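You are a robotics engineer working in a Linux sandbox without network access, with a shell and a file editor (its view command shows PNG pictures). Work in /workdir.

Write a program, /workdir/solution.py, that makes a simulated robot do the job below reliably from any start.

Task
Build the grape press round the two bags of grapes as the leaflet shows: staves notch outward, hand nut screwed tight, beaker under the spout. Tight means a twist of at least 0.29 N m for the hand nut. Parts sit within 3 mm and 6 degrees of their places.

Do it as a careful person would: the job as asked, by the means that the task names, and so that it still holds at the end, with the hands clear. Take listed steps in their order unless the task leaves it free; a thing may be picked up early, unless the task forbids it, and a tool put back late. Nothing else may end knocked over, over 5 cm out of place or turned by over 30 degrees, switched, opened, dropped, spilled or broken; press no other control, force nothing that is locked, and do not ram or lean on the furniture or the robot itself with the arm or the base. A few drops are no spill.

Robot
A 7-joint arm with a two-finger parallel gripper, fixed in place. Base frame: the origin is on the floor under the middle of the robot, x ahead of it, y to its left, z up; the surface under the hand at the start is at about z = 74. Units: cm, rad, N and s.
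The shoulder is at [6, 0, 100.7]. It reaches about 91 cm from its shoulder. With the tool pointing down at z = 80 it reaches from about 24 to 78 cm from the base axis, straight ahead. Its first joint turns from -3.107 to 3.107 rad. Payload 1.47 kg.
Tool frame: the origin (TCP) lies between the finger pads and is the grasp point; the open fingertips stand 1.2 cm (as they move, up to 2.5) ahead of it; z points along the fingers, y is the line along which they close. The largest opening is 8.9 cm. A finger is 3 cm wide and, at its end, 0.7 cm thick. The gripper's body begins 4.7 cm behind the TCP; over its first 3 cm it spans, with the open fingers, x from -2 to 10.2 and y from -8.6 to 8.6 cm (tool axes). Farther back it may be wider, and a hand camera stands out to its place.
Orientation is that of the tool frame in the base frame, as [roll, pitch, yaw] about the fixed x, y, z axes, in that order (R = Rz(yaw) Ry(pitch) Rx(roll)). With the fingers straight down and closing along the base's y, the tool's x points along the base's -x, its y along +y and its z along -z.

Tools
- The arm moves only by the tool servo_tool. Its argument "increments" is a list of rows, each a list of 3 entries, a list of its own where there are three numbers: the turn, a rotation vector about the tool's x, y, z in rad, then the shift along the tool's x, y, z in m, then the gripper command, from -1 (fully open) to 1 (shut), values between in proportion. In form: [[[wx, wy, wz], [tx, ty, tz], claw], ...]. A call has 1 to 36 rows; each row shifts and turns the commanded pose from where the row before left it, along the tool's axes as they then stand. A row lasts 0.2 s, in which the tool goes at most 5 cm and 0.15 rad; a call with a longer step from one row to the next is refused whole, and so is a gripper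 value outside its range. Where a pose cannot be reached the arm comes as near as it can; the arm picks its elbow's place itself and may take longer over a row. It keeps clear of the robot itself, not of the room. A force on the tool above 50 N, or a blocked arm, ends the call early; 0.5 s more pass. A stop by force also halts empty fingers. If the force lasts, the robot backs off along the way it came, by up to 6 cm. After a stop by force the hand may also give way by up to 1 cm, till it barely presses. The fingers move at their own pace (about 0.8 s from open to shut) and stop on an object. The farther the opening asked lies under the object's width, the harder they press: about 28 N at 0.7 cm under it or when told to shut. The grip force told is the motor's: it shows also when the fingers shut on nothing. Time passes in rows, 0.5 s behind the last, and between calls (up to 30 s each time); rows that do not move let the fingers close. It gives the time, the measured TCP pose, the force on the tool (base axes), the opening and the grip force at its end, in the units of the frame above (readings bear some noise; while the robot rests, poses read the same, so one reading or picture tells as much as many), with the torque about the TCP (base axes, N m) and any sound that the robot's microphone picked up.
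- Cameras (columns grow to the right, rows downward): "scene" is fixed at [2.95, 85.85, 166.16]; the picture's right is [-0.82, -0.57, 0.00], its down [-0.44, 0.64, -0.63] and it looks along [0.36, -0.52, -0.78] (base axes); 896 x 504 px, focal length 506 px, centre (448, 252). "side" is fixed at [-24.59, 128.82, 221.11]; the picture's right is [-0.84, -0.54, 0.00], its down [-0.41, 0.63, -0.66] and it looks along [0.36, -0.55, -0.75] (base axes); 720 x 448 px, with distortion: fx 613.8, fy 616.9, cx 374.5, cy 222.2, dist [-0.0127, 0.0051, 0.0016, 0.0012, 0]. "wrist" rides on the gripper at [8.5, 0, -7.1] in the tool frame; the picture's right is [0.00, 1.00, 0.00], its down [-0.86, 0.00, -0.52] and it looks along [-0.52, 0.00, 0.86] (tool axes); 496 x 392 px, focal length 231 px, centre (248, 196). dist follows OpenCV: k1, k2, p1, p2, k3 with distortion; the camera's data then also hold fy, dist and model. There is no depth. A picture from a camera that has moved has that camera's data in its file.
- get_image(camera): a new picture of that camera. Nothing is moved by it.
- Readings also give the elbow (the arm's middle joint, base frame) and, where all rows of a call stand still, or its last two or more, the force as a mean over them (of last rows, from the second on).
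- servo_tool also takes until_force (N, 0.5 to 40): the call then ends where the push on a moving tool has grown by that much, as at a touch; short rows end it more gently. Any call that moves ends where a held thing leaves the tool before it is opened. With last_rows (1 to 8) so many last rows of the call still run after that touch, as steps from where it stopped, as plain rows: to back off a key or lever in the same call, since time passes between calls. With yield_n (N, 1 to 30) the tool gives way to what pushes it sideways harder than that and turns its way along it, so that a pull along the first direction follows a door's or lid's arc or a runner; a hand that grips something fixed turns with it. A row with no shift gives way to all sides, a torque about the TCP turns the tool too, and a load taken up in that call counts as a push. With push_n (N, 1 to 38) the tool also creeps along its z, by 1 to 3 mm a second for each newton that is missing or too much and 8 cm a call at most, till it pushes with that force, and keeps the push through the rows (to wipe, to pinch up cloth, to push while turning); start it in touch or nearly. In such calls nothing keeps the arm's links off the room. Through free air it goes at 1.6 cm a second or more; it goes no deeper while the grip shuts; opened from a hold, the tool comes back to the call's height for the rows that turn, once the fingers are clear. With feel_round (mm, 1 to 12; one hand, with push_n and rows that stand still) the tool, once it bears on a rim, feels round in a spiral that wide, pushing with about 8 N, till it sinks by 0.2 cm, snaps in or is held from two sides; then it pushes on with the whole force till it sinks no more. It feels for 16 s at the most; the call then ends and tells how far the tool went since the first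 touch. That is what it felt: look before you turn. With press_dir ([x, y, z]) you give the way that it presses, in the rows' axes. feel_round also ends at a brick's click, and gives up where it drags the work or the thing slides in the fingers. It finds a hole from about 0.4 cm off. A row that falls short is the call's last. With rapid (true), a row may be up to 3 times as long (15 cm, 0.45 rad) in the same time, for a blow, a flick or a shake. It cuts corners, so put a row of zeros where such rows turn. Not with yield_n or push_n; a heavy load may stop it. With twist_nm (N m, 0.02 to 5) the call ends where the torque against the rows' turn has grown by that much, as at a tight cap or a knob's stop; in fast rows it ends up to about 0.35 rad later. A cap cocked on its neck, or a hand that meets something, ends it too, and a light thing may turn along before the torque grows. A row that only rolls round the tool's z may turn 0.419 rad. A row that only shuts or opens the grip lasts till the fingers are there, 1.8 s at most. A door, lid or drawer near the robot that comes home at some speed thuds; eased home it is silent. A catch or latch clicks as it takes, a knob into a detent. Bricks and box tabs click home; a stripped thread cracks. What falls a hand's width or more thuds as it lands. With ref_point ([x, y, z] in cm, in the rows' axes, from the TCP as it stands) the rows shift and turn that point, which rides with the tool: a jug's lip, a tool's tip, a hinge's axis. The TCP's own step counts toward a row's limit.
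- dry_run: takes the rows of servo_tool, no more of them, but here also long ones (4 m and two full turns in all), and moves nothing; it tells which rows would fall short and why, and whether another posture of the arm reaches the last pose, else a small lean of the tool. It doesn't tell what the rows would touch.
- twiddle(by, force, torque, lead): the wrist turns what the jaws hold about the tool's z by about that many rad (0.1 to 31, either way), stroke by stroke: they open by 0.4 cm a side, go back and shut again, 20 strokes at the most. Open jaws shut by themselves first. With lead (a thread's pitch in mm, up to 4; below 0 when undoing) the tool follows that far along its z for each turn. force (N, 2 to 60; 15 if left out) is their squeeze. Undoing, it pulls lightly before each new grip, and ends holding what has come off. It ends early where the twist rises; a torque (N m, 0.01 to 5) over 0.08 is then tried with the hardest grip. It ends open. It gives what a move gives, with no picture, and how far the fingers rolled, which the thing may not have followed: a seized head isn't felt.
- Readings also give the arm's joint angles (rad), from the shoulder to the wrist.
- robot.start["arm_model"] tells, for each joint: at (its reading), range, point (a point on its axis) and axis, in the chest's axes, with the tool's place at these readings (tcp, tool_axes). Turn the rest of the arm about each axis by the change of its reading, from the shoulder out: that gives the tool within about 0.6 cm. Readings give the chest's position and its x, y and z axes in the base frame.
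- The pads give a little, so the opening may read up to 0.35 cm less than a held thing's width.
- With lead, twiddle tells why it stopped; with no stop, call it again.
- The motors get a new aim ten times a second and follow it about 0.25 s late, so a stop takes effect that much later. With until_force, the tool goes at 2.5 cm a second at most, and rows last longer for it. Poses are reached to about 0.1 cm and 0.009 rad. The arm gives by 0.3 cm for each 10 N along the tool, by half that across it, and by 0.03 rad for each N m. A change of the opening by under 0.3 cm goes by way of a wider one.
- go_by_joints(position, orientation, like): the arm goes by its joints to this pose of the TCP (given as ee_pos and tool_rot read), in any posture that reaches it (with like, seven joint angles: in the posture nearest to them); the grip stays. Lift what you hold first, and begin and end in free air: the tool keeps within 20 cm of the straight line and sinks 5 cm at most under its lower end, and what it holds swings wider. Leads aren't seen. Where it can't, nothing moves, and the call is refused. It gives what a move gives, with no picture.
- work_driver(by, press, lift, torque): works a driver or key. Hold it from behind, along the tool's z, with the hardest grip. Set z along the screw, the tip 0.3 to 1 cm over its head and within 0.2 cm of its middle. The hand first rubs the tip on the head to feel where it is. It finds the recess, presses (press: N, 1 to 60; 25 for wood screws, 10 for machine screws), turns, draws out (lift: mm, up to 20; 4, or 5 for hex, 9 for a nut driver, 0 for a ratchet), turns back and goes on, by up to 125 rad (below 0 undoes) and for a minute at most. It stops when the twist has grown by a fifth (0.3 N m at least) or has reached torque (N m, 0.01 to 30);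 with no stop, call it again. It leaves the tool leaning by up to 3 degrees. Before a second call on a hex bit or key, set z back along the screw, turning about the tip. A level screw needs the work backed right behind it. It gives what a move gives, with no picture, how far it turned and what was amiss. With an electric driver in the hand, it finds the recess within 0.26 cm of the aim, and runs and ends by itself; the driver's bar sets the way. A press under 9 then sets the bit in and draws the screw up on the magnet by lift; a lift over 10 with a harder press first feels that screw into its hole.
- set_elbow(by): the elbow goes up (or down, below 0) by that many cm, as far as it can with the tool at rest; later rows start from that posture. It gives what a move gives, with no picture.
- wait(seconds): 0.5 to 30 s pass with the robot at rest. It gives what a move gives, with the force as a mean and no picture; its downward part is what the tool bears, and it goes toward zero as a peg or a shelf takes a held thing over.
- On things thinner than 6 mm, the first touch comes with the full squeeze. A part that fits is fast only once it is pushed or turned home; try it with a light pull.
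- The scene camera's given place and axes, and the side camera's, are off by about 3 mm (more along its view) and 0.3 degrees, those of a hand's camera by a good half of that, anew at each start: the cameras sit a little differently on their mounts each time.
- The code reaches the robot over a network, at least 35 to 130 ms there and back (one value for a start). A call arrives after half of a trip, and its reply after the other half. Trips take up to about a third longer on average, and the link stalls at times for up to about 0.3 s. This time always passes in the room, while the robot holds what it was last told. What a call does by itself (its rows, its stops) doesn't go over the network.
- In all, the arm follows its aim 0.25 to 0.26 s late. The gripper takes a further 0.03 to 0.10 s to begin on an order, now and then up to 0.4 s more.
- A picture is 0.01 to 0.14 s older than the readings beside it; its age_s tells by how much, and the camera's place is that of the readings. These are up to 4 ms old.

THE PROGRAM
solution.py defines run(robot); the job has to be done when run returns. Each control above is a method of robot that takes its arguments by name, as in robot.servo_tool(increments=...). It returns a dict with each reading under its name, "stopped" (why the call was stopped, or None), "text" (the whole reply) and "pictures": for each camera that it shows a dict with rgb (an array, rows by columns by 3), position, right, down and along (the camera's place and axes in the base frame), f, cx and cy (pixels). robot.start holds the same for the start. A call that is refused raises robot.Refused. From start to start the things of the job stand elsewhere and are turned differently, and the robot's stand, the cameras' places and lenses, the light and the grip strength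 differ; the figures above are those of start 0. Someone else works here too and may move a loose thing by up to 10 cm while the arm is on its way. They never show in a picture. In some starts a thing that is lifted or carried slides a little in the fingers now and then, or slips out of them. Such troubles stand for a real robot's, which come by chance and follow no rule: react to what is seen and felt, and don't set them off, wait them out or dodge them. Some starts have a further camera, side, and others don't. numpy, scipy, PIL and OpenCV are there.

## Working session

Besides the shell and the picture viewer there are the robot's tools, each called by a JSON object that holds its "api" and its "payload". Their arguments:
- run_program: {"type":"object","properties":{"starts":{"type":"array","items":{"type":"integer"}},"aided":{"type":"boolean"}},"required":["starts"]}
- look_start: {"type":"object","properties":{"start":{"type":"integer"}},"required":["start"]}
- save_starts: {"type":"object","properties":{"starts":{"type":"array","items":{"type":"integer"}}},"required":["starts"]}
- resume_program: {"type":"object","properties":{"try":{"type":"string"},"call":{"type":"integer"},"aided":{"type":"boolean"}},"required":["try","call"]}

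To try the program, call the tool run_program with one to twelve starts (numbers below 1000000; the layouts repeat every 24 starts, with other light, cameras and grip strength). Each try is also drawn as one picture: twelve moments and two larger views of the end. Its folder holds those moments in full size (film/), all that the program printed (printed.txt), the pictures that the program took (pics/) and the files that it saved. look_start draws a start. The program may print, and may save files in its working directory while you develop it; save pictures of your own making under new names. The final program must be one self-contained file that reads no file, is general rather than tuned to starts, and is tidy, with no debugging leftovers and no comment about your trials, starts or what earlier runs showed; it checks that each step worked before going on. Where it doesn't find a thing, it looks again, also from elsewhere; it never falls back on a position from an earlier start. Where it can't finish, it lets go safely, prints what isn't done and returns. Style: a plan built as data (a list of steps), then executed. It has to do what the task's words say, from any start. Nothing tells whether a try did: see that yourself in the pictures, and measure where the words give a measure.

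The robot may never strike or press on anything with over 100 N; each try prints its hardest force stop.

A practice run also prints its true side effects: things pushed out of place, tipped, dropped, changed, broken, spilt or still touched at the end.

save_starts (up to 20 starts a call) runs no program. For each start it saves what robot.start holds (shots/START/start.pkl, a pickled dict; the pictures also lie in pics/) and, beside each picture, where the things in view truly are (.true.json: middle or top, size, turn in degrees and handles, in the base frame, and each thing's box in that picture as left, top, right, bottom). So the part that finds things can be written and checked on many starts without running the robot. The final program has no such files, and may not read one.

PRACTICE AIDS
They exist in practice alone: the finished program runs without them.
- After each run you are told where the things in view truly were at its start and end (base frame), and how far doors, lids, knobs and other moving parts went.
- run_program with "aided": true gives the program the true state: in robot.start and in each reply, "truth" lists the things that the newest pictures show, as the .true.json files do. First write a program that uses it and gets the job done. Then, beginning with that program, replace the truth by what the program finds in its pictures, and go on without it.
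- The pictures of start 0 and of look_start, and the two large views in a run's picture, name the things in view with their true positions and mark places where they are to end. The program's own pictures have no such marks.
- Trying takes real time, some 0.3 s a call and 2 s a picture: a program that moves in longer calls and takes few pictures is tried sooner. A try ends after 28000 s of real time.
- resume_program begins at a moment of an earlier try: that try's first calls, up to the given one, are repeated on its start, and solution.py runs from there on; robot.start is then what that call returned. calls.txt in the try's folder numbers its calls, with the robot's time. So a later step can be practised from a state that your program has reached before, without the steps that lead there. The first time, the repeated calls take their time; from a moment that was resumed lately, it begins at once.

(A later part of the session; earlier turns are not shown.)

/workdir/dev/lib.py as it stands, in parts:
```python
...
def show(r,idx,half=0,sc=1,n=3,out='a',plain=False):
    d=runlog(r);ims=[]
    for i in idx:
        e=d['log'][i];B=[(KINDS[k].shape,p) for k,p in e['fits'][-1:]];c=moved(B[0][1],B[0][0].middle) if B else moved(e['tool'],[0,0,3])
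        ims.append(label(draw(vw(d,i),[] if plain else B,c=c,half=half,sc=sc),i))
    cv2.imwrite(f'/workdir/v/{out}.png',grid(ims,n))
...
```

```bash
cd /workdir/dev; sed -n 76,224p ../runs/026_start67/printed.txt | grep -v PIC | cut -c1-150 | awk 'NR<36 || NR>66'; grep -n "bag" src/b_models.py src/bb_kinds.py; sed -n 58,75p src/b_models.py
```

```text
== bag 1 /1 (call 52, cpu 39)
  #53 go_by  t112 T[26.38 14.94 13.57] u303,233v y132.8 F[-0.8 -0.7 -0.7] o5.56  
  #55 go_by  t114 T[33.97 14.68 13.63] u-287,251v y43.4 F[ 0.2 -0.1  0. ] o5.56  
    examine bag: [30.52 17.13 -0.16] u-59,24 y83.2 trust 0.68 lead 10 moved [0.3  0.06] each [0.73 0.61]
    grip bag w 3.8 [29.85 14.44 5.52] u88,233v y84.2 tip [-2.21  0.    3.29] cost 2.00 way [[0.0, 0.0, 4.0]]
  #57 servo3  t118 T[33.97 14.68 13.63] u-285,251v y43.5 F[ 0.3  0.8 -0.4] o5.43  
  #58 go_by  t119 T[29.45 13.39 11.24] u89,234v y84.5 F[-0.9  1.  -0.3] o5.43  
  #59 go_by  t120 T[29.43 13.42 9.93] u88,233v y84.3 F[0.2 0.2 0. ] o5.43  
  #61 servo10 u6 t123 T[29.87 14.43 5.48] u81,227v y83.7 F[-0.6 -1.4  0.1] o5.43  
  #62 servo3  t124 T[29.89 14.44 5.50] u81,229v y83.7 F[-0.2  1.1  0.8] o3.78  
  #63 servo9 u14 t127 L[30.46 17.09 3.84] u-51,30 y82.8 F[ 0.1 -0.2 -1.1] o3.78  
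  #64 go_by  t128 L[30.45 17.05 8.66] u-51,30 y82.8 F[-0.8  0.2 -1.3] o3.73  
  #65 go_by  t128 L[30.53 17.13 8.62] u-51,30 y82.8 F[-1.2 -0.1 -1.2] o3.73  
    held: change [0.055, 0.001, 0.041, -0.001, 0.012, 0.003] 0.7181189534775163 [30.55 17.25 8.63] u-53,17 y82.7
    put bag [0.00 2.67 7.20] u-0,0 y-0.0
  #67 go_by  t130 L[30.49 17.25 16.64] u-53,17 y82.7 F[ 0.1  0.3 -1.9] o3.73  
  #68 go_by  t133 L[-0.07 4.21 16.59] u2,-3 y0.1 F[-0.5  0.1 -0.2] o3.73  
  #69 go_by  t134 L[-0.02 4.17 13.14] u-0,-1 y0.2 F[ 0.4 -0.9 -1.2] o3.73  
    held: change [0.001, -0.003, -0.145, -0.001, -0.004, 0.0] 0.7620957699266472 [-0.08 4.17 13.27] u4,-0 y0.1
  #71 servo7 u6 t136 L[0.03 3.74 9.98] u4,-0 y0.1 F[ 0.1  0.1 -1.7] o3.73  
  #72 servo3 u6 t138 L[-0.02 2.73 9.84] u4,-0 y0.1 F[ 0.5 -0.6 -1.5] o3.73  
    held: change [0.01, -0.005, -0.019, -0.002, -0.005, -0.001] 0.8073015650359154 [-0.04 2.73 9.85] u8,2 y0.2
  #74 servo1 u10 t138 L[-0.04 2.75 9.72] u1,-2 y0.1 F[ 0.1  0.1 -1.7] o3.73  
  #75 servo22 u8 t141 L[-0.04 2.53 8.63] u-2,2 y-0.0 F[-2.7 -0.8 -0.6] o3.73 STOP stopped in row 10: touch 
  #76 servo3 u15 t142 L[-0.02 2.67 9.74] u-1,-0 y0.1 F[ 0.2  0.3 -1.2] o3.73  
    held: change [0.025, -0.002, -0.025, -0.001, 0.007, 0.003] 0.8202136570581903 [0.03 2.67 9.79] u-8,0 y-0.1
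  #78 servo1 u10 t143 L[-0.01 2.71 9.75] u3,2 y-0.1 F[ 0.1  0.6 -1.7] o3.73  
  #79 servo23 u8 t146 L[-0.00 2.55 8.74] u-1,7 y-0.2 F[-1.6 -0.9 -1.1] o3.73 STOP stopped in row 11: touch 
  #80 servo2 u15 t147 L[-0.02 2.70 9.75] u3,4 y-0.1 F[ 0.6 -0.3 -1.4] o3.73  
    held: change [-0.006, -0.004, 0.027, -0.001, 0.003, 0.0] 0.7875944639199013 [-0.01 2.70 9.73] u0,6 y-0.2
  #82 servo1 u10 t148 L[-0.14 2.65 9.79] u0,6 y-0.2 F[-0.1  0.6 -0.5] o3.73  
  #83 servo23 u8 t151 L[-0.01 2.57 8.72] u-3,8 y-0.2 F[-1.5 -1.1 -1.2] o3.73 STOP stopped in row 11: touch 
  #84 servo3 u15 t152 L[-0.09 2.66 9.77] u-2,6 y-0.2 F[ 0.6 -0.1 -1.2] o3.73  
    held: change [0.012, -0.001, -0.017, -0.001, -0.004, 0.001] 0.8121764774636714 [-0.10 2.65 9.78] u2,6 y-0.3
  #86 servo1 u10 t153 L[0.05 2.63 9.75] u4,4 y-0.2 F[ 0.4  0.9 -2. ] o3.73  
  #118 servo2 u10 t191 L[0.30 2.63 9.71] u1,0 y-0.2 F[ 0.7  0.1 -2.4] o3.73  
  #119 servo23 u8 t194 L[0.09 2.45 8.53] u1,5 y-0.5 F[-1.1  1.  -2.4] o3.73 STOP stopped in row 12: touch 
  #120 servo3 u15 t195 L[0.29 2.64 9.75] u1,4 y-0.0 F[ 0.2 -0.4 -1.5] o3.73  
  !! Trouble the bag does not go in
bag 1: the bag does not go in
== bag 1 /2 (call 120, cpu 45)
  #121 servo3 u14 t197 L[0.00 3.61 10.04] u2,5 y-0.5 F[-0.2 -0.4 -0.7] o3.73  
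  #122 servo7 u14 t199 L[0.03 4.06 13.30] u6,4 y-0.4 F[-0.1 -0.3 -0.4] o3.73  
    held: change [0.0, -0.005, 0.002, -0.002, 0.006, 0.001] 0.7905436931073121 [0.05 4.06 13.32] u0,6 y-0.5
    put bag [34.00 -10.00 1.11] u-0,0 y131.1
  #124 go_by  t201 L[0.06 4.04 20.46] u-2,7 y-0.5 F[ 0.   0.5 -1.9] o3.73  
  #125 go_by  t205 L[34.01 -9.99 20.50] u-0,1 y131.0 F[ 0.2  0.4 -1.2] o3.73  
  #126 go_by  t206 L[33.99 -10.03 6.07] u-0,1 y131.4 F[-0.2  0.7 -1.6] o3.73  
    held: change [-0.021, -0.003, 0.035, -0.0, -0.004, -0.002] 0.8066925812832267 [34.01 -10.05 6.02] u-4,3 y131.5
  #128 servo4 u6 t208 L[34.01 -9.93 4.04] u-0,-3 y131.0 F[-0.1  0.5 -1.5] o3.73  
    held: change [-0.001, -0.002, -0.021, -0.0, 0.0, -0.001] 0.7941074780534522 [34.01 -9.94 4.06] u-1,-4 y131.0
  #130 servo1 u10 t209 L[34.03 -9.92 4.07] u-2,-5 y131.0 F[-0.4 -0.2 -2.2] o3.73  
  #131 servo25 u8 t214 L[34.01 -9.89 1.16] u-5,-10 y131.1 F[ 0.2  0.  -0.8] o3.73 STOP stopped in row 24: touch 
  #132 servo3  t216 T[35.94 -12.18 6.63] u-174,185v y131.4 F[ 0.1 -0.4  0. ] o4.12  
  #133 servo8 u14 t218 T[35.92 -12.18 10.58] u-174,186v y131.4 F[0.6 0.  0.1] o4.12  
  #134 servo3 u14 t219 T[35.90 -12.19 11.68] u-174,185v y131.4 F[-0.8  0.   0.1] o4.12  
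  #135 go_by  t220 T[33.41 -9.85 15.73] u-1,4v y171.7 F[ 0.8 -0.2 -0.1] o4.12  
  #137 go_by  t223 T[37.45 -12.89 14.86] u-255,282v y36.8 F[ 0.2 -0.2  0.1] o4.12  
    examine bag: [33.82 -10.16 1.11] u-0,0 y130.3 trust 0.81 lead 10 moved [0.34 0.02] each [0.88 0.73]
    grip bag w 3.8 [31.98 -8.00 6.76] u168,-197v y130.3 tip [2.21 0.   3.29] cost 1.97 way [[0.0, 0.0, 4.0]]
  #139 servo3  t228 T[37.42 -12.88 14.85] u-254,281v y37.0 F[ 0.3 -0.1 -0.2] o5.41  
  #140 go_by  t230 T[31.20 -7.12 11.12] u167,-196v y130.7 F[ 0.1  0.1 -0.3] o5.41  
  #142 servo9 u6 t232 T[31.92 -8.03 6.66] u165,-197v y130.4 F[-0.4 -0.1 -0.1] o5.41  
  #143 servo3  t234 T[31.94 -8.00 6.71] u165,-197v y129.8 F[-0.1 -0.8 -1.6] o3.67  
  #144 servo9 u14 t236 L[33.86 -10.25 5.18] u-0,-0 y129.8 F[-0.5 -1.5 -1.5] o3.67  
  #145 go_by  t237 L[33.88 -10.21 8.49] u-0,-0 y130.0 F[-0.6 -0.6 -1.3] o3.67  
  #146 go_by  t238 L[33.89 -10.23 8.45] u-0,-0 y129.8 F[-0.9 -0.2 -0.2] o3.67  
    held: change [0.021, -0.007, 0.06, 0.001, 0.008, 0.006] 0.7263838906798061 [33.85 -10.21 8.37] u4,-7 y129.5
    put bag [0.00 2.67 7.20] u-0,0 y-0.0
  #148 go_by  t240 L[33.87 -10.21 23.53] u4,-6 y129.6 F[-0.5  0.1 -1.9] o3.67  
  #149 go_by  t243 L[0.03 4.16 23.51] u-3,0 y-0.1 F[ 0.4  0.5 -0.8] o3.67  
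  #150 go_by  t244 L[-0.03 4.19 13.25] u4,1 y0.0 F[ 0.3  0.8 -0.6] o3.67  
    held: change [0.026, 0.001, 0.019, 0.002, -0.009, -0.006] 0.6633910446688499 [-0.05 4.19 13.25] u14,-3 y0.3
  #152 servo7 u6 t247 L[-0.04 3.72 10.02] u4,-5 y0.3 F[ 0.1 -0.1 -1.5] o3.67  
  #153 servo3 u6 t248 L[-0.04 2.70 9.85] u0,3 y0.2 F[ 0.4 -0.1 -1.7] o3.67  
    held: change [0.008, -0.003, -0.016, 0.001, -0.005, 0.003] 0.6254593074640901 [-0.05 2.70 9.88] u6,4 y0.0
  #155 servo1 u10 t249 L[-0.05 2.70 9.76] u6,4 y0.0 F[-0.1  0.1 -0.8] o3.67  
  #156 servo22 u8 t254 L[-0.02 2.71 7.15] u7,-3 y0.2 F[ 0.1 -0.1  0.3] o3.67 STOP stopped in row 21: touch 
  #157 servo3  t255 T[2.84 2.69 12.82] u-257,-1v y0.0 F[-0.1 -0.2 -0.1] o4.07  
  #158 servo8 u14 t257 T[2.76 2.64 16.77] u-255,-1v y0.0 F[-0.4  0.  -0.1] o4.07  
  #159 servo6 u14 t259 T[2.84 4.17 18.78] u-255,-2v y0.0 F[-0.2  0.1 -0.3] o4.07  
== bag 1 /3 (call 159, cpu 52)
  #160 go_by  t260 T[2.90 4.19 26.26] u-257,-1v y0.0 F[0.8 0.2 0.3] o4.07  
  #161 go_by  t264 T[-7.62 1.31 26.64] u264,137v y161.4 F[ 0.2 -0.4  0.3] o4.07  
  #162 go_by  t265 T[-7.67 1.33 25.96] u264,137v y161.4 F[-0.1 -0.4  0.3] o4.07  
  #164 go_by  t266 T[-7.62 1.30 26.62] u264,138v y161.5 F[1.  0.4 0.2] o4.07  
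  #165 go_by  t268 T[3.41 4.74 26.48] u-260,-139v y51.1 F[-0.7  0.6  0.6] o4.07  
  #166 go_by  t269 T[3.33 4.73 21.00] u-260,-141v y51.3 F[-0.5 -0.2  0.2] o4.07  
    examine bag: [0.02 2.76 7.12] u-8,-2 y1.6 trust 0.75 lead 10 moved [0.06 0.03] each [0.78 0.69]
== bag 2 /1 (call 167, cpu 53)
src/b_models.py:60:def bag_shape():
src/bb_kinds.py:121:BAG = Kind("bag", bag_shape(), (0.36, 0.05, 0.33, 0.19),


def bag_shape():
    plan = segment(4.48, 0.67, 10) - [0, 2.575]
    return Shape([np.vstack([level(0.9 * plan - [0, 0.03], 0, 5.8), level(plan, 0.43, 5.37)])], rounded=True)


def stave_shape():
    """A stave, upright, with its notch toward -y."""
    tenon = np.vstack([box(-1.7, 1.7, -0.15, 0.45, 7.2, 8.75), level(rectangle(-1.7, 1.7, 0.11, 0.45), 9.2)])
    seams = [edge for side in (-1, 1)
             for edge in outline(level([(side * 1.7, -0.15), (side * 1.7, 0.45)], 7.2), (side, 0, 0), False)]
    return Shape([box(-1.7, 1.7, -0.45, 0.45, 0, 7.2), tenon], seams, step=0.25)


def hoop_shape():
    wall = level(np.vstack([octagon(6)[:2], octagon(5.72)[:2]]), 0, 1.6)
    walls = [moved(turn(z=k * pi / 4), wall) for k in range(8)]
```

```bash
cd /workdir/dev; export OMP_NUM_THREADS=1; sed -n 76,100p ../runs/026_start67/printed.txt | grep PIC; python -c "
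from lib import *
show('026_start67',[18,19,20,21,22,23,24,25,26],sc=1)"; sed -n 74,78p ../runs/026_start67/calls.txt | cut -c1-400
```

```text
  #54 PIC 19
  #56 PIC 20
  #60 PIC 21
  #66 PIC 22
  #70 PIC 23
74 138.5 s servo_tool
75 141.1 s servo_tool
76 142.3 s servo_tool
77 142.3 s get_image
78 143.3 s servo_tool
```

View /workdir/v/a.png

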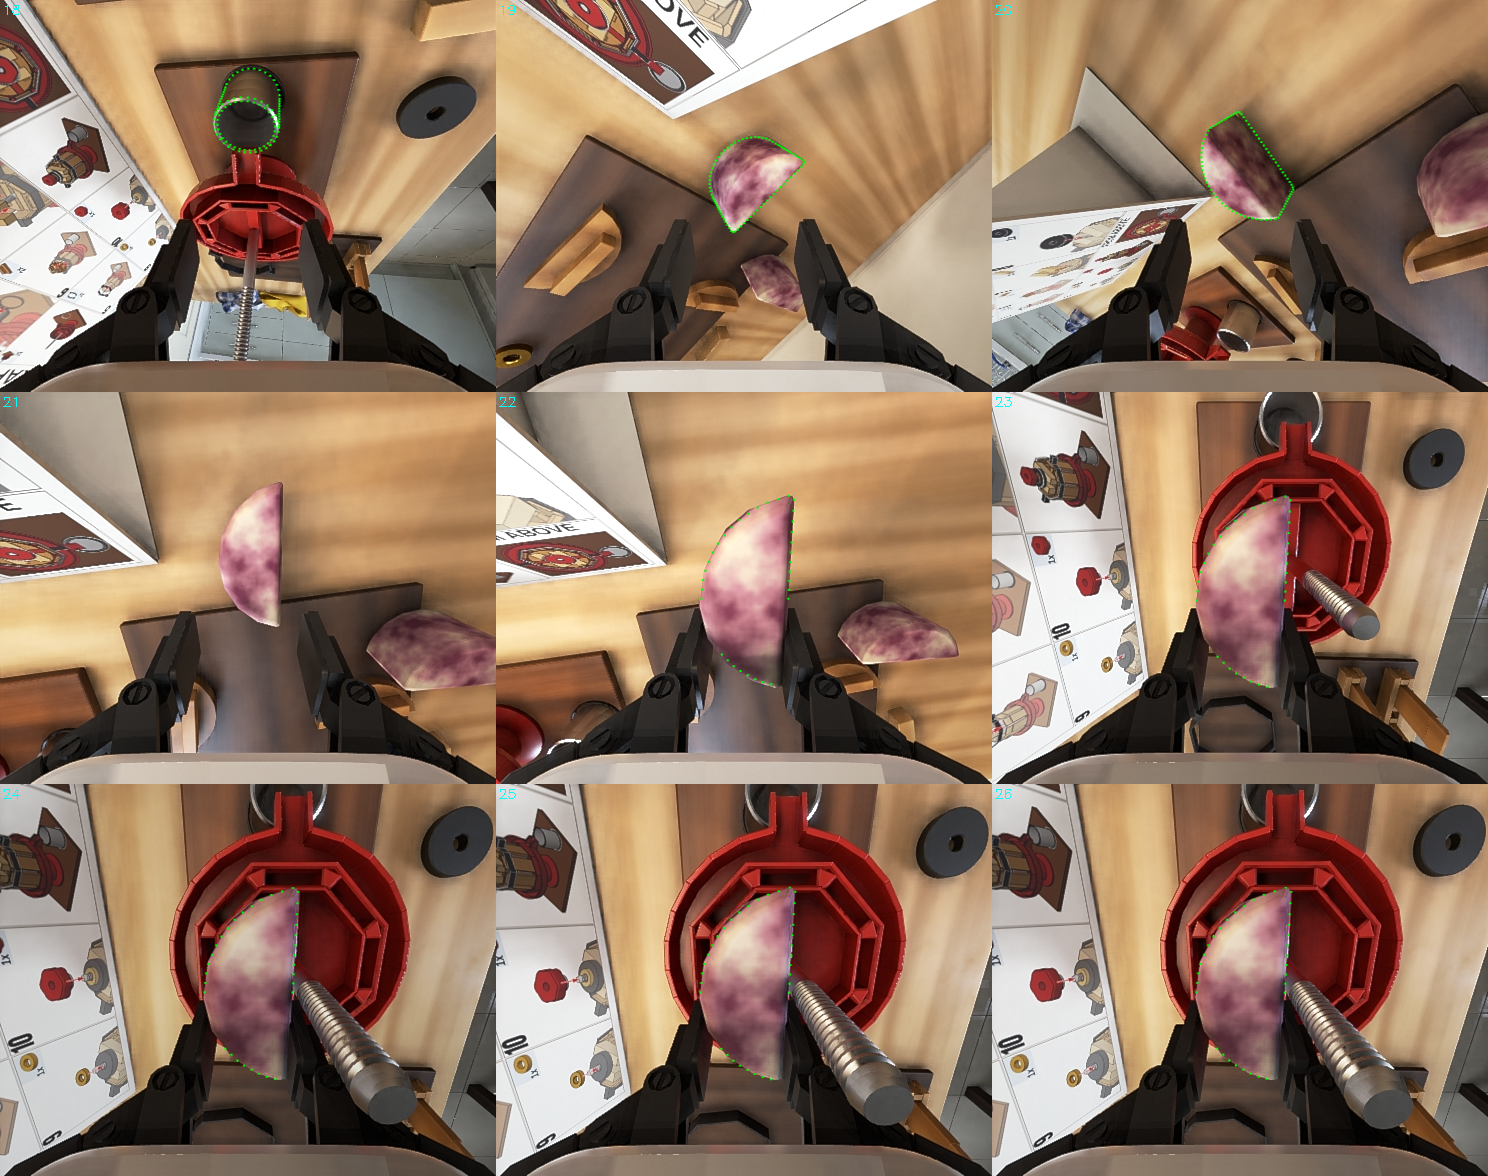

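```bash
cd /workdir/dev; cat src/dd_scene.py src/bb_kinds.py
```

```text
# ---------------------------------------------------------------- what stands where

STANDING = (1, 1, 0.005, 3e-4, 3e-4, 0.3)
LIFT = ((0, 0, 4),)
NUDGES = np.array([shift(*nudge) for nudge in product(np.linspace(-1, 1, 13), repeat=3)])


class Part(Body):
    """A part of the press. It is `doubted` while it may have moved since it was last looked at.

    `lead` is the evidence gathered for the way round that it lies, `gripped` its pose in the tool frame
    when it was picked up, `misses` how often that failed since.
    """

    def __init__(self, kind, pose):
        super().__init__(kind.shape, pose)
        self.kind, self.doubted, self.tight, self.gripped, self.misses = kind, False, False, None, 0
        self.lead = 6 * (pose[2, 2] > 0.9)


class Seat(Body):
    """A place for a part of some kind, with the way of offsets that leads there and the empty hand's way out.

    The way ends `slack` above the place; from there the part slides home by itself.
    """

    def __init__(self, kind, pose, way, slack=0.0):
        super().__init__(kind.shape, pose)
        self.kind, self.way, self.slack = kind, np.array(way, float), slack
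        self.way_out = [*self.way[self.way[:, 2] > 4], *LIFT]


def probes(kind, poses):
    """For many poses, a dozen points inside the part."""
    return (poses[:, :3, :3] @ kind.shape.core[:12].T).swapaxes(1, 2) + poses[:, None, :3, 3]


def buried(kind, poses, others):
    """For many poses, the share of the part that would be inside other bodies."""
    points = probes(kind, poses).reshape(-1, 3)
    inside = np.zeros(len(points), bool)
    for body in others:
        local = moved(inv(body.pose), points)
        near = ((local > body.shape.low) & (local < body.shape.high)).all(axis=1)
        inside[near] |= body.shape.distance(local[near]) < 0
    return inside.reshape(len(poses), -1).mean(axis=1)


def tint(kind, poses, views):
    """For many poses, the share of the part that would have its colour in the pictures."""
    points = probes(kind, poses)
    good, count = np.zeros(len(poses)), np.zeros(len(poses))
    for view in views:
        cells = view.cells(view.project(points))
        fits = norm((view.hues - np.float32(kind.hue[:2])) / np.float32(kind.hue[2:]), axis=2) < 1
        good += (fits * view.free)[cells].sum(axis=1)
        count += view.free[cells].sum(axis=1)
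    return good / (count + 1)


class Scene:
    """The press, the things around it and the parts, as last seen.

    `shunned` are the tool poses where the hand had no luck, `phantoms` the parts that proved not to be there.
    """

    def __init__(self, press):
        self.press = press
        self.fixtures = {PRESS: Body(PRESS, press)}
        self.parts, self.seats, self.pockets, self.shunned, self.phantoms = [], [], [], [], []

    def bodies(self, *left_out):
        return [body for body in (*self.fixtures.values(), *self.parts) if body not in left_out]

    def room(self, points):
        """How far points are from the walls and the table."""
        x, y, z = np.moveaxis(moved(inv(self.press), points), -1, 0)
        return np.minimum(np.minimum(SIDE_WALL - x, BACK_WALL - y), z)

    def clearance(self, body, others, enough=1.0):
        return gap(body, others, min(enough, self.room(moved(body.pose, body.shape.corners)).min()))

    def ground(self, points):
        """The height of the table or the board under each point."""
        points = np.c_[points[:, :2], np.full(len(points), TABLE + BOARD / 2)]
        on_board = [body.shape.distance(moved(inv(body.pose), points)) < 0 for body in self.fixtures.values()]
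        return TABLE + BOARD * np.any(on_board, axis=0)

    def spots(self, step=1.0):
        """Places all over the bench where a part could lie."""
        spots = moved(self.press, list(product(np.arange(BENCH_END, SIDE_WALL, step),
                                               np.arange(BENCH_FRONT - 1, 30, step), [0])))
        spots[:, 2] = self.ground(spots)
        return spots

    def perches(self, spots):
        """Points over some spots where the middle of a part may be that leans or lies on something."""
        points = np.vstack([spots + [0, 0, z] for z in np.arange(1, 23)])
        near = np.min([body.shape.distance(moved(inv(body.pose), points)) for body in self.bodies()], axis=0)
        return points[(near > 0.1) & (near < 3.2)]

    def seat_near(self, part):
        """The seat that a part is in or just above, if there is one."""
        return next((seat for seat in self.seats + self.pockets
                     if seat.kind is part.kind and norm((part.middle - seat.middle) * [1, 1, 0.3]) < 1), None)

    def in_sight(self, part, eye):
        """Which of some points in a part nothing hides from an eye."""
        points = moved(part.pose, part.shape.core[:30])
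        hidden = [body.shape.hides(moved(inv(body.pose), points), moved(inv(body.pose), eye), 0)
                  for body in self.bodies(part)]
        return points[~np.any(hidden, axis=0)]

    def stirred(self, part, views):
        """Whether the views show a part's place well, and the part seems to have moved."""
        others = self.bodies(part)
        views = [view for view in views
                 if norm(view.eye - part.middle) < 34 and view.shows(self.in_sight(part, view.eye)).sum() > 20]
        if len(views) < 2:
            return False
        pose = fit(part.shape, part.pose, views, others=others)
        old, new = (support(part.shape, each, views, others) for each in (part.pose, pose))
        return new < 0.3 or (new > 1.8 * old and np.dot(apart(pose, part.pose), [1, 2]) > 0.5)

    def find_fixture(self, shape, side, views, reach=15):
        """Seeks the rack, the tray or the leaflet on its side of the press."""
        yaws = bearing(self.press[:, 0]) + np.arange(-0.7, 0.71, 0.05)
        poses = scatter(lattice(moved(self.press, [*side, 0]), reach, 1), [np.eye(4)], yaws)
        others = [self.fixtures[PRESS]]
        poses = [fit(shape, pose, views, others=others, leeway=STANDING)
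                 for pose in search(shape, poses, views, 4, stray=(0.4, 0.4, 0, 0, 0, 0.03))]
        scores = [support(shape, pose, views, others) for pose in poses]
        if max(scores) > 0.35:
            self.fixtures[shape] = Body(shape, poses[np.argmax(scores)])

    def trust(self, kind, pose, views, others):
        """How well edges and colour bear a part out."""
        return support(kind.shape, pose, views, others) * min(1, 0.3 + 1.4 * tint(kind, pose[None], views)[0])

    def settle(self, kind, pose, views, others, reaches=(4, 3, 2, 1.5)):
        """Fits a part's pose, flat on the ground if the pictures allow it. Gives it with its trust."""
        pose = fit(kind.shape, pose, views, reaches, others)
        trust = self.trust(kind, pose, views, others)
        flat = pose[:3, :3] @ kind.nearest_down(pose)
        middle = moved(pose, kind.shape.middle)
        laid = shift(*middle) @ turn(*np.cross(flat, [0, 0, -1])) @ shift(*-middle) @ pose
        drop = self.ground(moved(pose, kind.shape.core[:40])).max() - Body(kind.shape, laid).lowest
        if flat[2] < -0.975 and abs(drop) < 0.5:
            laid = fit(kind.shape, shift(z=drop) @ laid, views, (2, 1.5), others, STANDING)
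            laid_trust = self.trust(kind, laid, views, others)
            if laid_trust > 0.93 * trust:
                return laid, laid_trust
        return pose, trust

    def examine(self, part, views):
        """Fits a part's pose anew, and makes sure that it is not just a lookalike. Gives its trust."""
        kind, others, seat = part.kind, self.bodies(part), self.seat_near(part)
        rough = self.settle(kind, part.pose, views, others, (6, 4, 3, 2, 1.5))[0]
        nudged = np.vstack([NUDGES @ rough, NUDGES @ part.pose])
        starts = [kind.nearest_twin(seat.pose, part.pose)] if seat else []
        starts += [rough, *leaders(kind.shape, nudged, likeness(kind.shape, nudged, views, 2), 4, 0.4)]
        fits = [self.settle(kind, pose, views, others, (3, 2, 1.5)) for pose in starts]
        pose = max(fits, key=lambda pair: pair[1] * (1.08 if pair is fits[0] else 1))[0]
        poses = [pose] + [self.settle(kind, pose @ move, views, others)[0] for move in kind.alike]
        scores = [evidence(kind.shape, pose, views, others)
                  + part.lead * (apart(kind.nearest_twin(pose, part.pose), part.pose)[1] < 0.7) for pose in poses]
        part.pose, part.lead = poses[np.argmax(scores)], min(np.ptp(sorted(scores)[-2:]), 10)
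        return self.trust(kind, part.pose, views, others)

    def plausible(self, part):
        """Whether a new part would rest on something and go through nothing."""
        others = self.bodies()
        return abs(self.clearance(part, others)) < 0.5 and buried(part.kind, part.pose[None], others)[0] < 0.2

    def candidates(self, kind, spots, rests, views):
        """The likeliest poses for a part of a kind that rests in some ways at some spots."""
        poses, scores = [], []
        for rest in rests:
            count = 24 * (1 + (kind is HOOP))
            yaws = np.arange(count // (kind.folds if rest[2, 2] > 0.999 else 1)) * 2 * pi / count
            likely = spots if kind is HOOP else spots[tint(kind, scatter(spots, [rest], [0]), views) > 0.2]
            tries = scatter(likely, [rest], yaws)
            score = likeness(kind.shape, tries, views, 4)
            best = np.argsort(-score)[:1500]
            if len(best):
                poses.append(tries[best])
                scores.append(score[best] * np.minimum(1, 0.3 + 1.2 * tint(kind, tries[best], views))
                              * np.clip(1.2 - 2 * buried(kind, tries[best], self.bodies()), 0, 1))
        if not poses:
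            return []
        return search(kind.shape, leaders(kind.shape, np.vstack(poses), np.hstack(scores), 60, 2), views, 10, 4)

    def find_parts(self, wanted, spots, perches, views):
        """Seeks parts of the wanted kinds: upright, then fallen, then on other things. Adds and gives them."""
        wanted, found, seen = list(wanted), [], []
        for stage, least in enumerate((0.52, 0.52, 0.36)):
            others = self.bodies()
            blanked = [view.unexplained(others) for view in views if wanted]
            for kind in dict.fromkeys(wanted):
                places, rests = [(spots, kind.rests[:1]), (spots, kind.tipped), (perches, kind.slants)][stage]
                poses = [seat.pose for seat in self.seats + self.pockets if seat.kind is kind and self.plausible(seat)]
                for pose in (*poses, *self.candidates(kind, places, rests, blanked)):
                    seen.append(Part(kind, self.settle(kind, pose, views, others, (3, 2, 1.5))[0]))
            trusts = {part: self.belief(part, views, blanked) for part in seen if part.kind in wanted}
            for part in sorted(trusts, key=trusts.get, reverse=True):
                if trusts[part] > least and part.kind in wanted and self.plausible(part):
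                    wanted.remove(part.kind)
                    found.append(part)
                    self.parts.append(part)
        return found

    def belief(self, part, views, blanked):
        """The trust in a new part. It is less if it has fallen, or was a phantom before."""
        trust = np.mean([self.trust(part.kind, part.pose, each, self.bodies()) for each in (views, blanked)])
        fooled = sum(other.kind is part.kind and norm(other.middle - part.middle) < 1 for other in self.phantoms)
        return trust * (1 if part.pose[2, 2] > 0.7 else 0.9) * 0.85 ** fooled

    def find_staves(self, views):
        """Notes the rack's pockets, and adds the staves that stand in them."""
        self.pockets = [Seat(STAVE, self.fixtures[RACK].pose @ shift(x, y, BOARD), ((0, 0, 4.5), (0, 0, 2.7)))
                        for x, y in product((9.3, 3.1, -3.1, -9.3), (-3.1, 3.1))]
        self.parts += [Part(STAVE, pocket.pose) for pocket in self.pockets if any(
            self.trust(STAVE, pocket.pose @ turn(z=side), views, self.bodies()) > 0.26 for side in (0, pi))]


# ---------------------------------------------------------------- the kinds of parts

@dataclass
class Pinch:
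    """Two opposite faces for the pads. The frame lies between them; they span its x and z.

    The fingers may come from its `sides`, counted in quarter turns from its z to its x, to some `depths`.
    """
    frame: np.ndarray
    width: float
    length: float
    height: float
    cost: float = 0.0
    sides: tuple = (0, 1, 2, 3)
    depths: tuple = (1.2, 1.8, 2.5, 3.2)


@dataclass(eq=False)
class Kind:
    """A kind of part. It looks the same after 1 / `folds` of a turn and, if `flips`, upside down.

    `hue` gives the middle and the spread of its colour, `downs` the ways it may lie once fallen
    and `alike` the moves after which it looks nearly the same.
    """
    name: str
    shape: Shape
    hue: tuple
    pinches: list
    folds: int = 1
    flips: bool = False
    downs: tuple = ()
    alike: tuple = ()

    @cached_property
    def twins(self):
        sides = [np.eye(4), rolled(self.shape.middle[2], y=pi)][:1 + self.flips]
        return np.array([side @ turn(z=2 * pi * k / self.folds) for side in sides for k in range(self.folds)])

    def nearest_twin(self, pose, goal):
        """The same pose, told in the way that is nearest to a goal."""
        twins = pose @ self.twins
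        pose = twins[np.einsum("nij,ij->n", twins[:, :3, :3], goal[:3, :3]).argmax()]
        if self.folds > 2:
            pose = pose @ turn(z=bearing(goal[:3, 0] @ pose[:3, :3]))
        return pose

    def resting(self, down):
        """The pose in which a direction of the part points down and it lies on the origin."""
        pose = np.eye(4)
        pose[:3, :3] = Rotation.align_vectors([[0, 0, -1]], [unit(np.array(down, float))])[0].as_matrix()
        return shift(*-moved(pose, self.shape.middle)[:2], -Body(self.shape, pose).lowest) @ pose

    @cached_property
    def rests(self):
        return [self.resting(down) for down in ((0, 0, -1), *self.downs)]

    @cached_property
    def tipped(self):
        """The ways to rest, level or leaning a little to some side."""
        tips = [np.eye(4)] + [turn(*axis, 0) for axis in circle(0.35, 6)]
        return [self.resting(-(tip @ rest)[2, :3]) for rest in self.rests for tip in tips]

    @cached_property
    def tilts(self):
        """Poses on the ground with, all in all, every direction of the part downward."""
        downs = [(0, 0, -1)]
        for sight in SIGHTS:
            if np.max(self.twins[:, :3, :3] @ sight @ np.transpose(downs)) < 0.97:
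                downs.append(sight)
        return [self.resting(down) for down in downs]

    @cached_property
    def slants(self):
        """The tilts, with the part's middle at the origin."""
        return [shift(*-moved(pose, self.shape.middle)) @ pose for pose in self.tilts]

    def nearest_down(self, pose):
        """The direction of the part that would point down if it came to rest from a pose."""
        downs = np.vstack([-(rest @ self.twins)[:, 2, :3] for rest in self.rests])
        return downs[np.argmin(downs @ pose[2, :3])]

    @cached_property
    def grips(self):
        """The ways to hold it: tool poses in its frame, with their widths and costs."""
        rows = [row for pinch in self.pinches for quarter in pinch.sides for row in self.grips_of(pinch, quarter)]
        return [np.array(column) for column in zip(*rows)]

    def grips_of(self, pinch, quarter):
        """The grips on a pinch from one of its four sides. A large patch near the weight is cheap."""
        frame = pinch.frame @ turn(y=quarter * pi / 2)
        wide, top = np.roll([pinch.length / 2, pinch.height / 2], quarter)
        steps = np.linspace(-0.95, 0.95, 20)
        face = np.array([(x * wide, 0, z * top) for x in steps for z in steps])
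        points = moved(inv(frame), self.shape.frame)
        ledges = points[(np.abs(points[:, 1]) > pinch.width / 2 + 0.1) & (points[:, 2] < 0.01 - top), 2]
        bottom = ledges.max(initial=points[:, 2].min())
        weight = moved(inv(frame), self.shape.core.mean(axis=0))
        floors = {max(top - depth, bottom + min(0.1 * (top - bottom) + 0.08, 0.25)) for depth in pinch.depths}
        for floor, offset, lean in product(floors, np.linspace(-1, 1, 19) * (wide + 1.2), np.arange(-4, 5) * pi / 12):
            height = floor + 1.5 * abs(np.sin(lean))
            tips = shift(offset - np.tan(lean) * (top - height) / 2, 0, height) @ turn(y=lean) @ DOWN
            x, _, z = moved(inv(tips), face).T
            touched = (np.abs(x) < 1.5) & (z < 0) & (z > -3.6)
            area = touched.mean() * 4 * wide * top
            if area > min(0.35, 1.2 * wide * top):
                patch = face[touched]
                lever = abs(patch[:, 0].mean() - weight[0]) / norm(patch.std(axis=0))
                cost = pinch.cost + 1.5 / area + 0.1 * lever + 0.4 * abs(x[touched].mean())
                for side in (0, pi):
                    yield frame @ tips @ shift(z=-fingertip(pinch.width - 0.3)) @ turn(z=side), pinch.width, cost


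GREY, WOOD = (0.1, -0.08, 0.2, 0.2), (0.38, -0.53, 0.22, 0.25)
ENDWISE, FLATWISE = turn(z=pi / 2), turn(x=pi / 2)
BEAKER = Kind("beaker", Shape([np.vstack([drum(2.52, 0), drum(2.61, 4.6)])], outline(drum(2.32, 4.6))),
              (0.13, -0.12, 0.25, 0.28),
              [Pinch(shift(z=2.3), 5.2, 1, 4.6, sides=(0, 1, 2)), Pinch(shift(z=2.3) @ FLATWISE, 4.6, 3, 5, 4, (0,))],
              24, downs=((1, 0, 0), (0, 0, 1)), alike=(rolled(2.3, pi),))
BAG = Kind("bag", bag_shape(), (0.36, 0.05, 0.33, 0.19),
           [Pinch(shift(z=2.9), 3.8, 3.2, 5, sides=(0, 1)),
            Pinch(shift(0, -0.3, 2.9) @ FLATWISE, 5.8, 5, 2.8, sides=(0, 1, 2)),
            Pinch(shift(0, -1.2, 2.9) @ ENDWISE, 8.6, 1.2, 3, 1, (1,), (1.2,)),
            Pinch(shift(0, -2.575, 2.9) @ turn(z=1.27) @ shift(0.98, 0.21), 8.55, 2, 3, 1, (3,), (2.85,))],
           flips=True, downs=((0, -1, 0), (0, 1, 0)), alike=tuple(rolled(2.9, k * pi / 2) for k in (1, 2, 3)))
STAVE = Kind("stave", stave_shape(), WOOD,
             [Pinch(shift(z=3.6), 0.9, 3.4, 7.2, sides=(0,)), Pinch(shift(0, 0.15, 8.15), 0.6, 3.4, 1.5, 2, (0, 1, 3)),
              Pinch(shift(z=4.6) @ ENDWISE, 3.4, 0.9, 9.2, 2), Pinch(shift(z=3.6), 0.9, 3.4, 7.2, 3, (1, 2, 3))],
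             downs=((0, 1, 0), (0, -1, 0), (1, 0, 0), (-1, 0, 0)),
             alike=(turn(z=pi), *(rolled(z, *spin) for z in (3.6, 4.6) for spin in pi * np.eye(2))))
HOOP = Kind("hoop", hoop_shape(), GREY,
            [Pinch(shift(7.2, 0, 0.8), 1.12, 2.4, 1.6, sides=(0, 1)),
             *(Pinch(turn(z=k * pi / 4) @ shift(0, 5.86, 0.8), 0.28, 3, 1.6, sides=(0,)) for k in (-1, 0, 1)),
             *(Pinch(turn(z=k * pi / 4) @ shift(0, -5, 0.8) @ FLATWISE, 1.6, 1, 2, 5, (0,)) for k in (-1, 0, 1)),
             Pinch(shift(7.2, 0, 0.8) @ FLATWISE, 1.6, 2.4, 1.12, 4, (1,))], 2, True)
PLATE = Kind("half plate", Shape([level(segment(4.85, 0.66, 12) - [0, 2.6], 0, 1.2),
                                  box(-3.08, 3.08, -0.6, 0.6, 1.2, 2.6)]), WOOD,
             [Pinch(shift(z=1.9), 1.2, 6.16, 1.4, sides=(0, 1, 3)),
              Pinch(shift(z=1.9) @ ENDWISE, 6.16, 1.2, 1.4, sides=(0, 1, 3)),
              Pinch(shift(0, 0.155, 0.6), 4.19, 3, 1.2, 1.5), Pinch(shift(z=1.3) @ FLATWISE, 2.6, 6.16, 1.2, 3),
              Pinch(shift(0, -1.27, 0.6) @ FLATWISE, 1.2, 7, 1.34, 3, (0,)),
              Pinch(shift(0, 1.4, 0.6) @ FLATWISE, 1.2, 3, 1.6, 3, (2,))],
             downs=((0, -1, 0), (0, 1.4, 1.65), (0, -1.4, 1.34), (0, 0, 1)))
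BLOCK = Kind("block", Shape([box(-3.9, 3.9, -1, 1, 0, 2.2)]), (0.2, -0.39, 0.2, 0.22),
             [Pinch(shift(z=1.1), 2, 7.8, 2.2, sides=(0, 1)), Pinch(shift(z=1.1) @ ENDWISE, 7.8, 2, 2.2, sides=(0, 1)),
              Pinch(shift(z=1.1) @ FLATWISE, 2.2, 7.8, 2, sides=(0, 1))],
             2, True, ((0, 1, 0), (1, 0, 0)), (rolled(1.1, pi / 2),))
DISC = Kind("disc", ring_shape(2.78, 0.68, 1.2), GREY,
            [Pinch(shift(z=0.6), 5.56, 1, 1.2, sides=(0, 1)), Pinch(shift(z=0.6) @ FLATWISE, 1.2, 1, 5.5, 3, (0,))],
            24, True, ((1, 0, 0),))
WASHER = Kind("washer", ring_shape(1.5, 0.67, 0.6), (0.3, -0.9, 0.27, 0.42),
              [Pinch(shift(z=0.3), 3, 1, 0.6, sides=(0, 1)), Pinch(shift(z=0.3) @ FLATWISE, 0.6, 1, 3, 3, (0,))],
              24, True)
NUT = Kind("hand nut", nut_shape(), (1.25, -0.14, 0.7, 0.3),
           [*(Pinch(shift(z=1.8) @ turn(z=k * pi / 12), 5.4, 1.5, 1.4, sides=(0, 1, 2)) for k in range(4)),
            Pinch(shift(z=1.3) @ FLATWISE, 2.6, 1, 2.6, 3, (0,))],
           6, downs=((0, 0, 1), (0, 0.6, -0.8), (0.6, 0, -0.8), (1, 0, 0), (0, 1, 0)), alike=(rolled(1.3, pi),))
```

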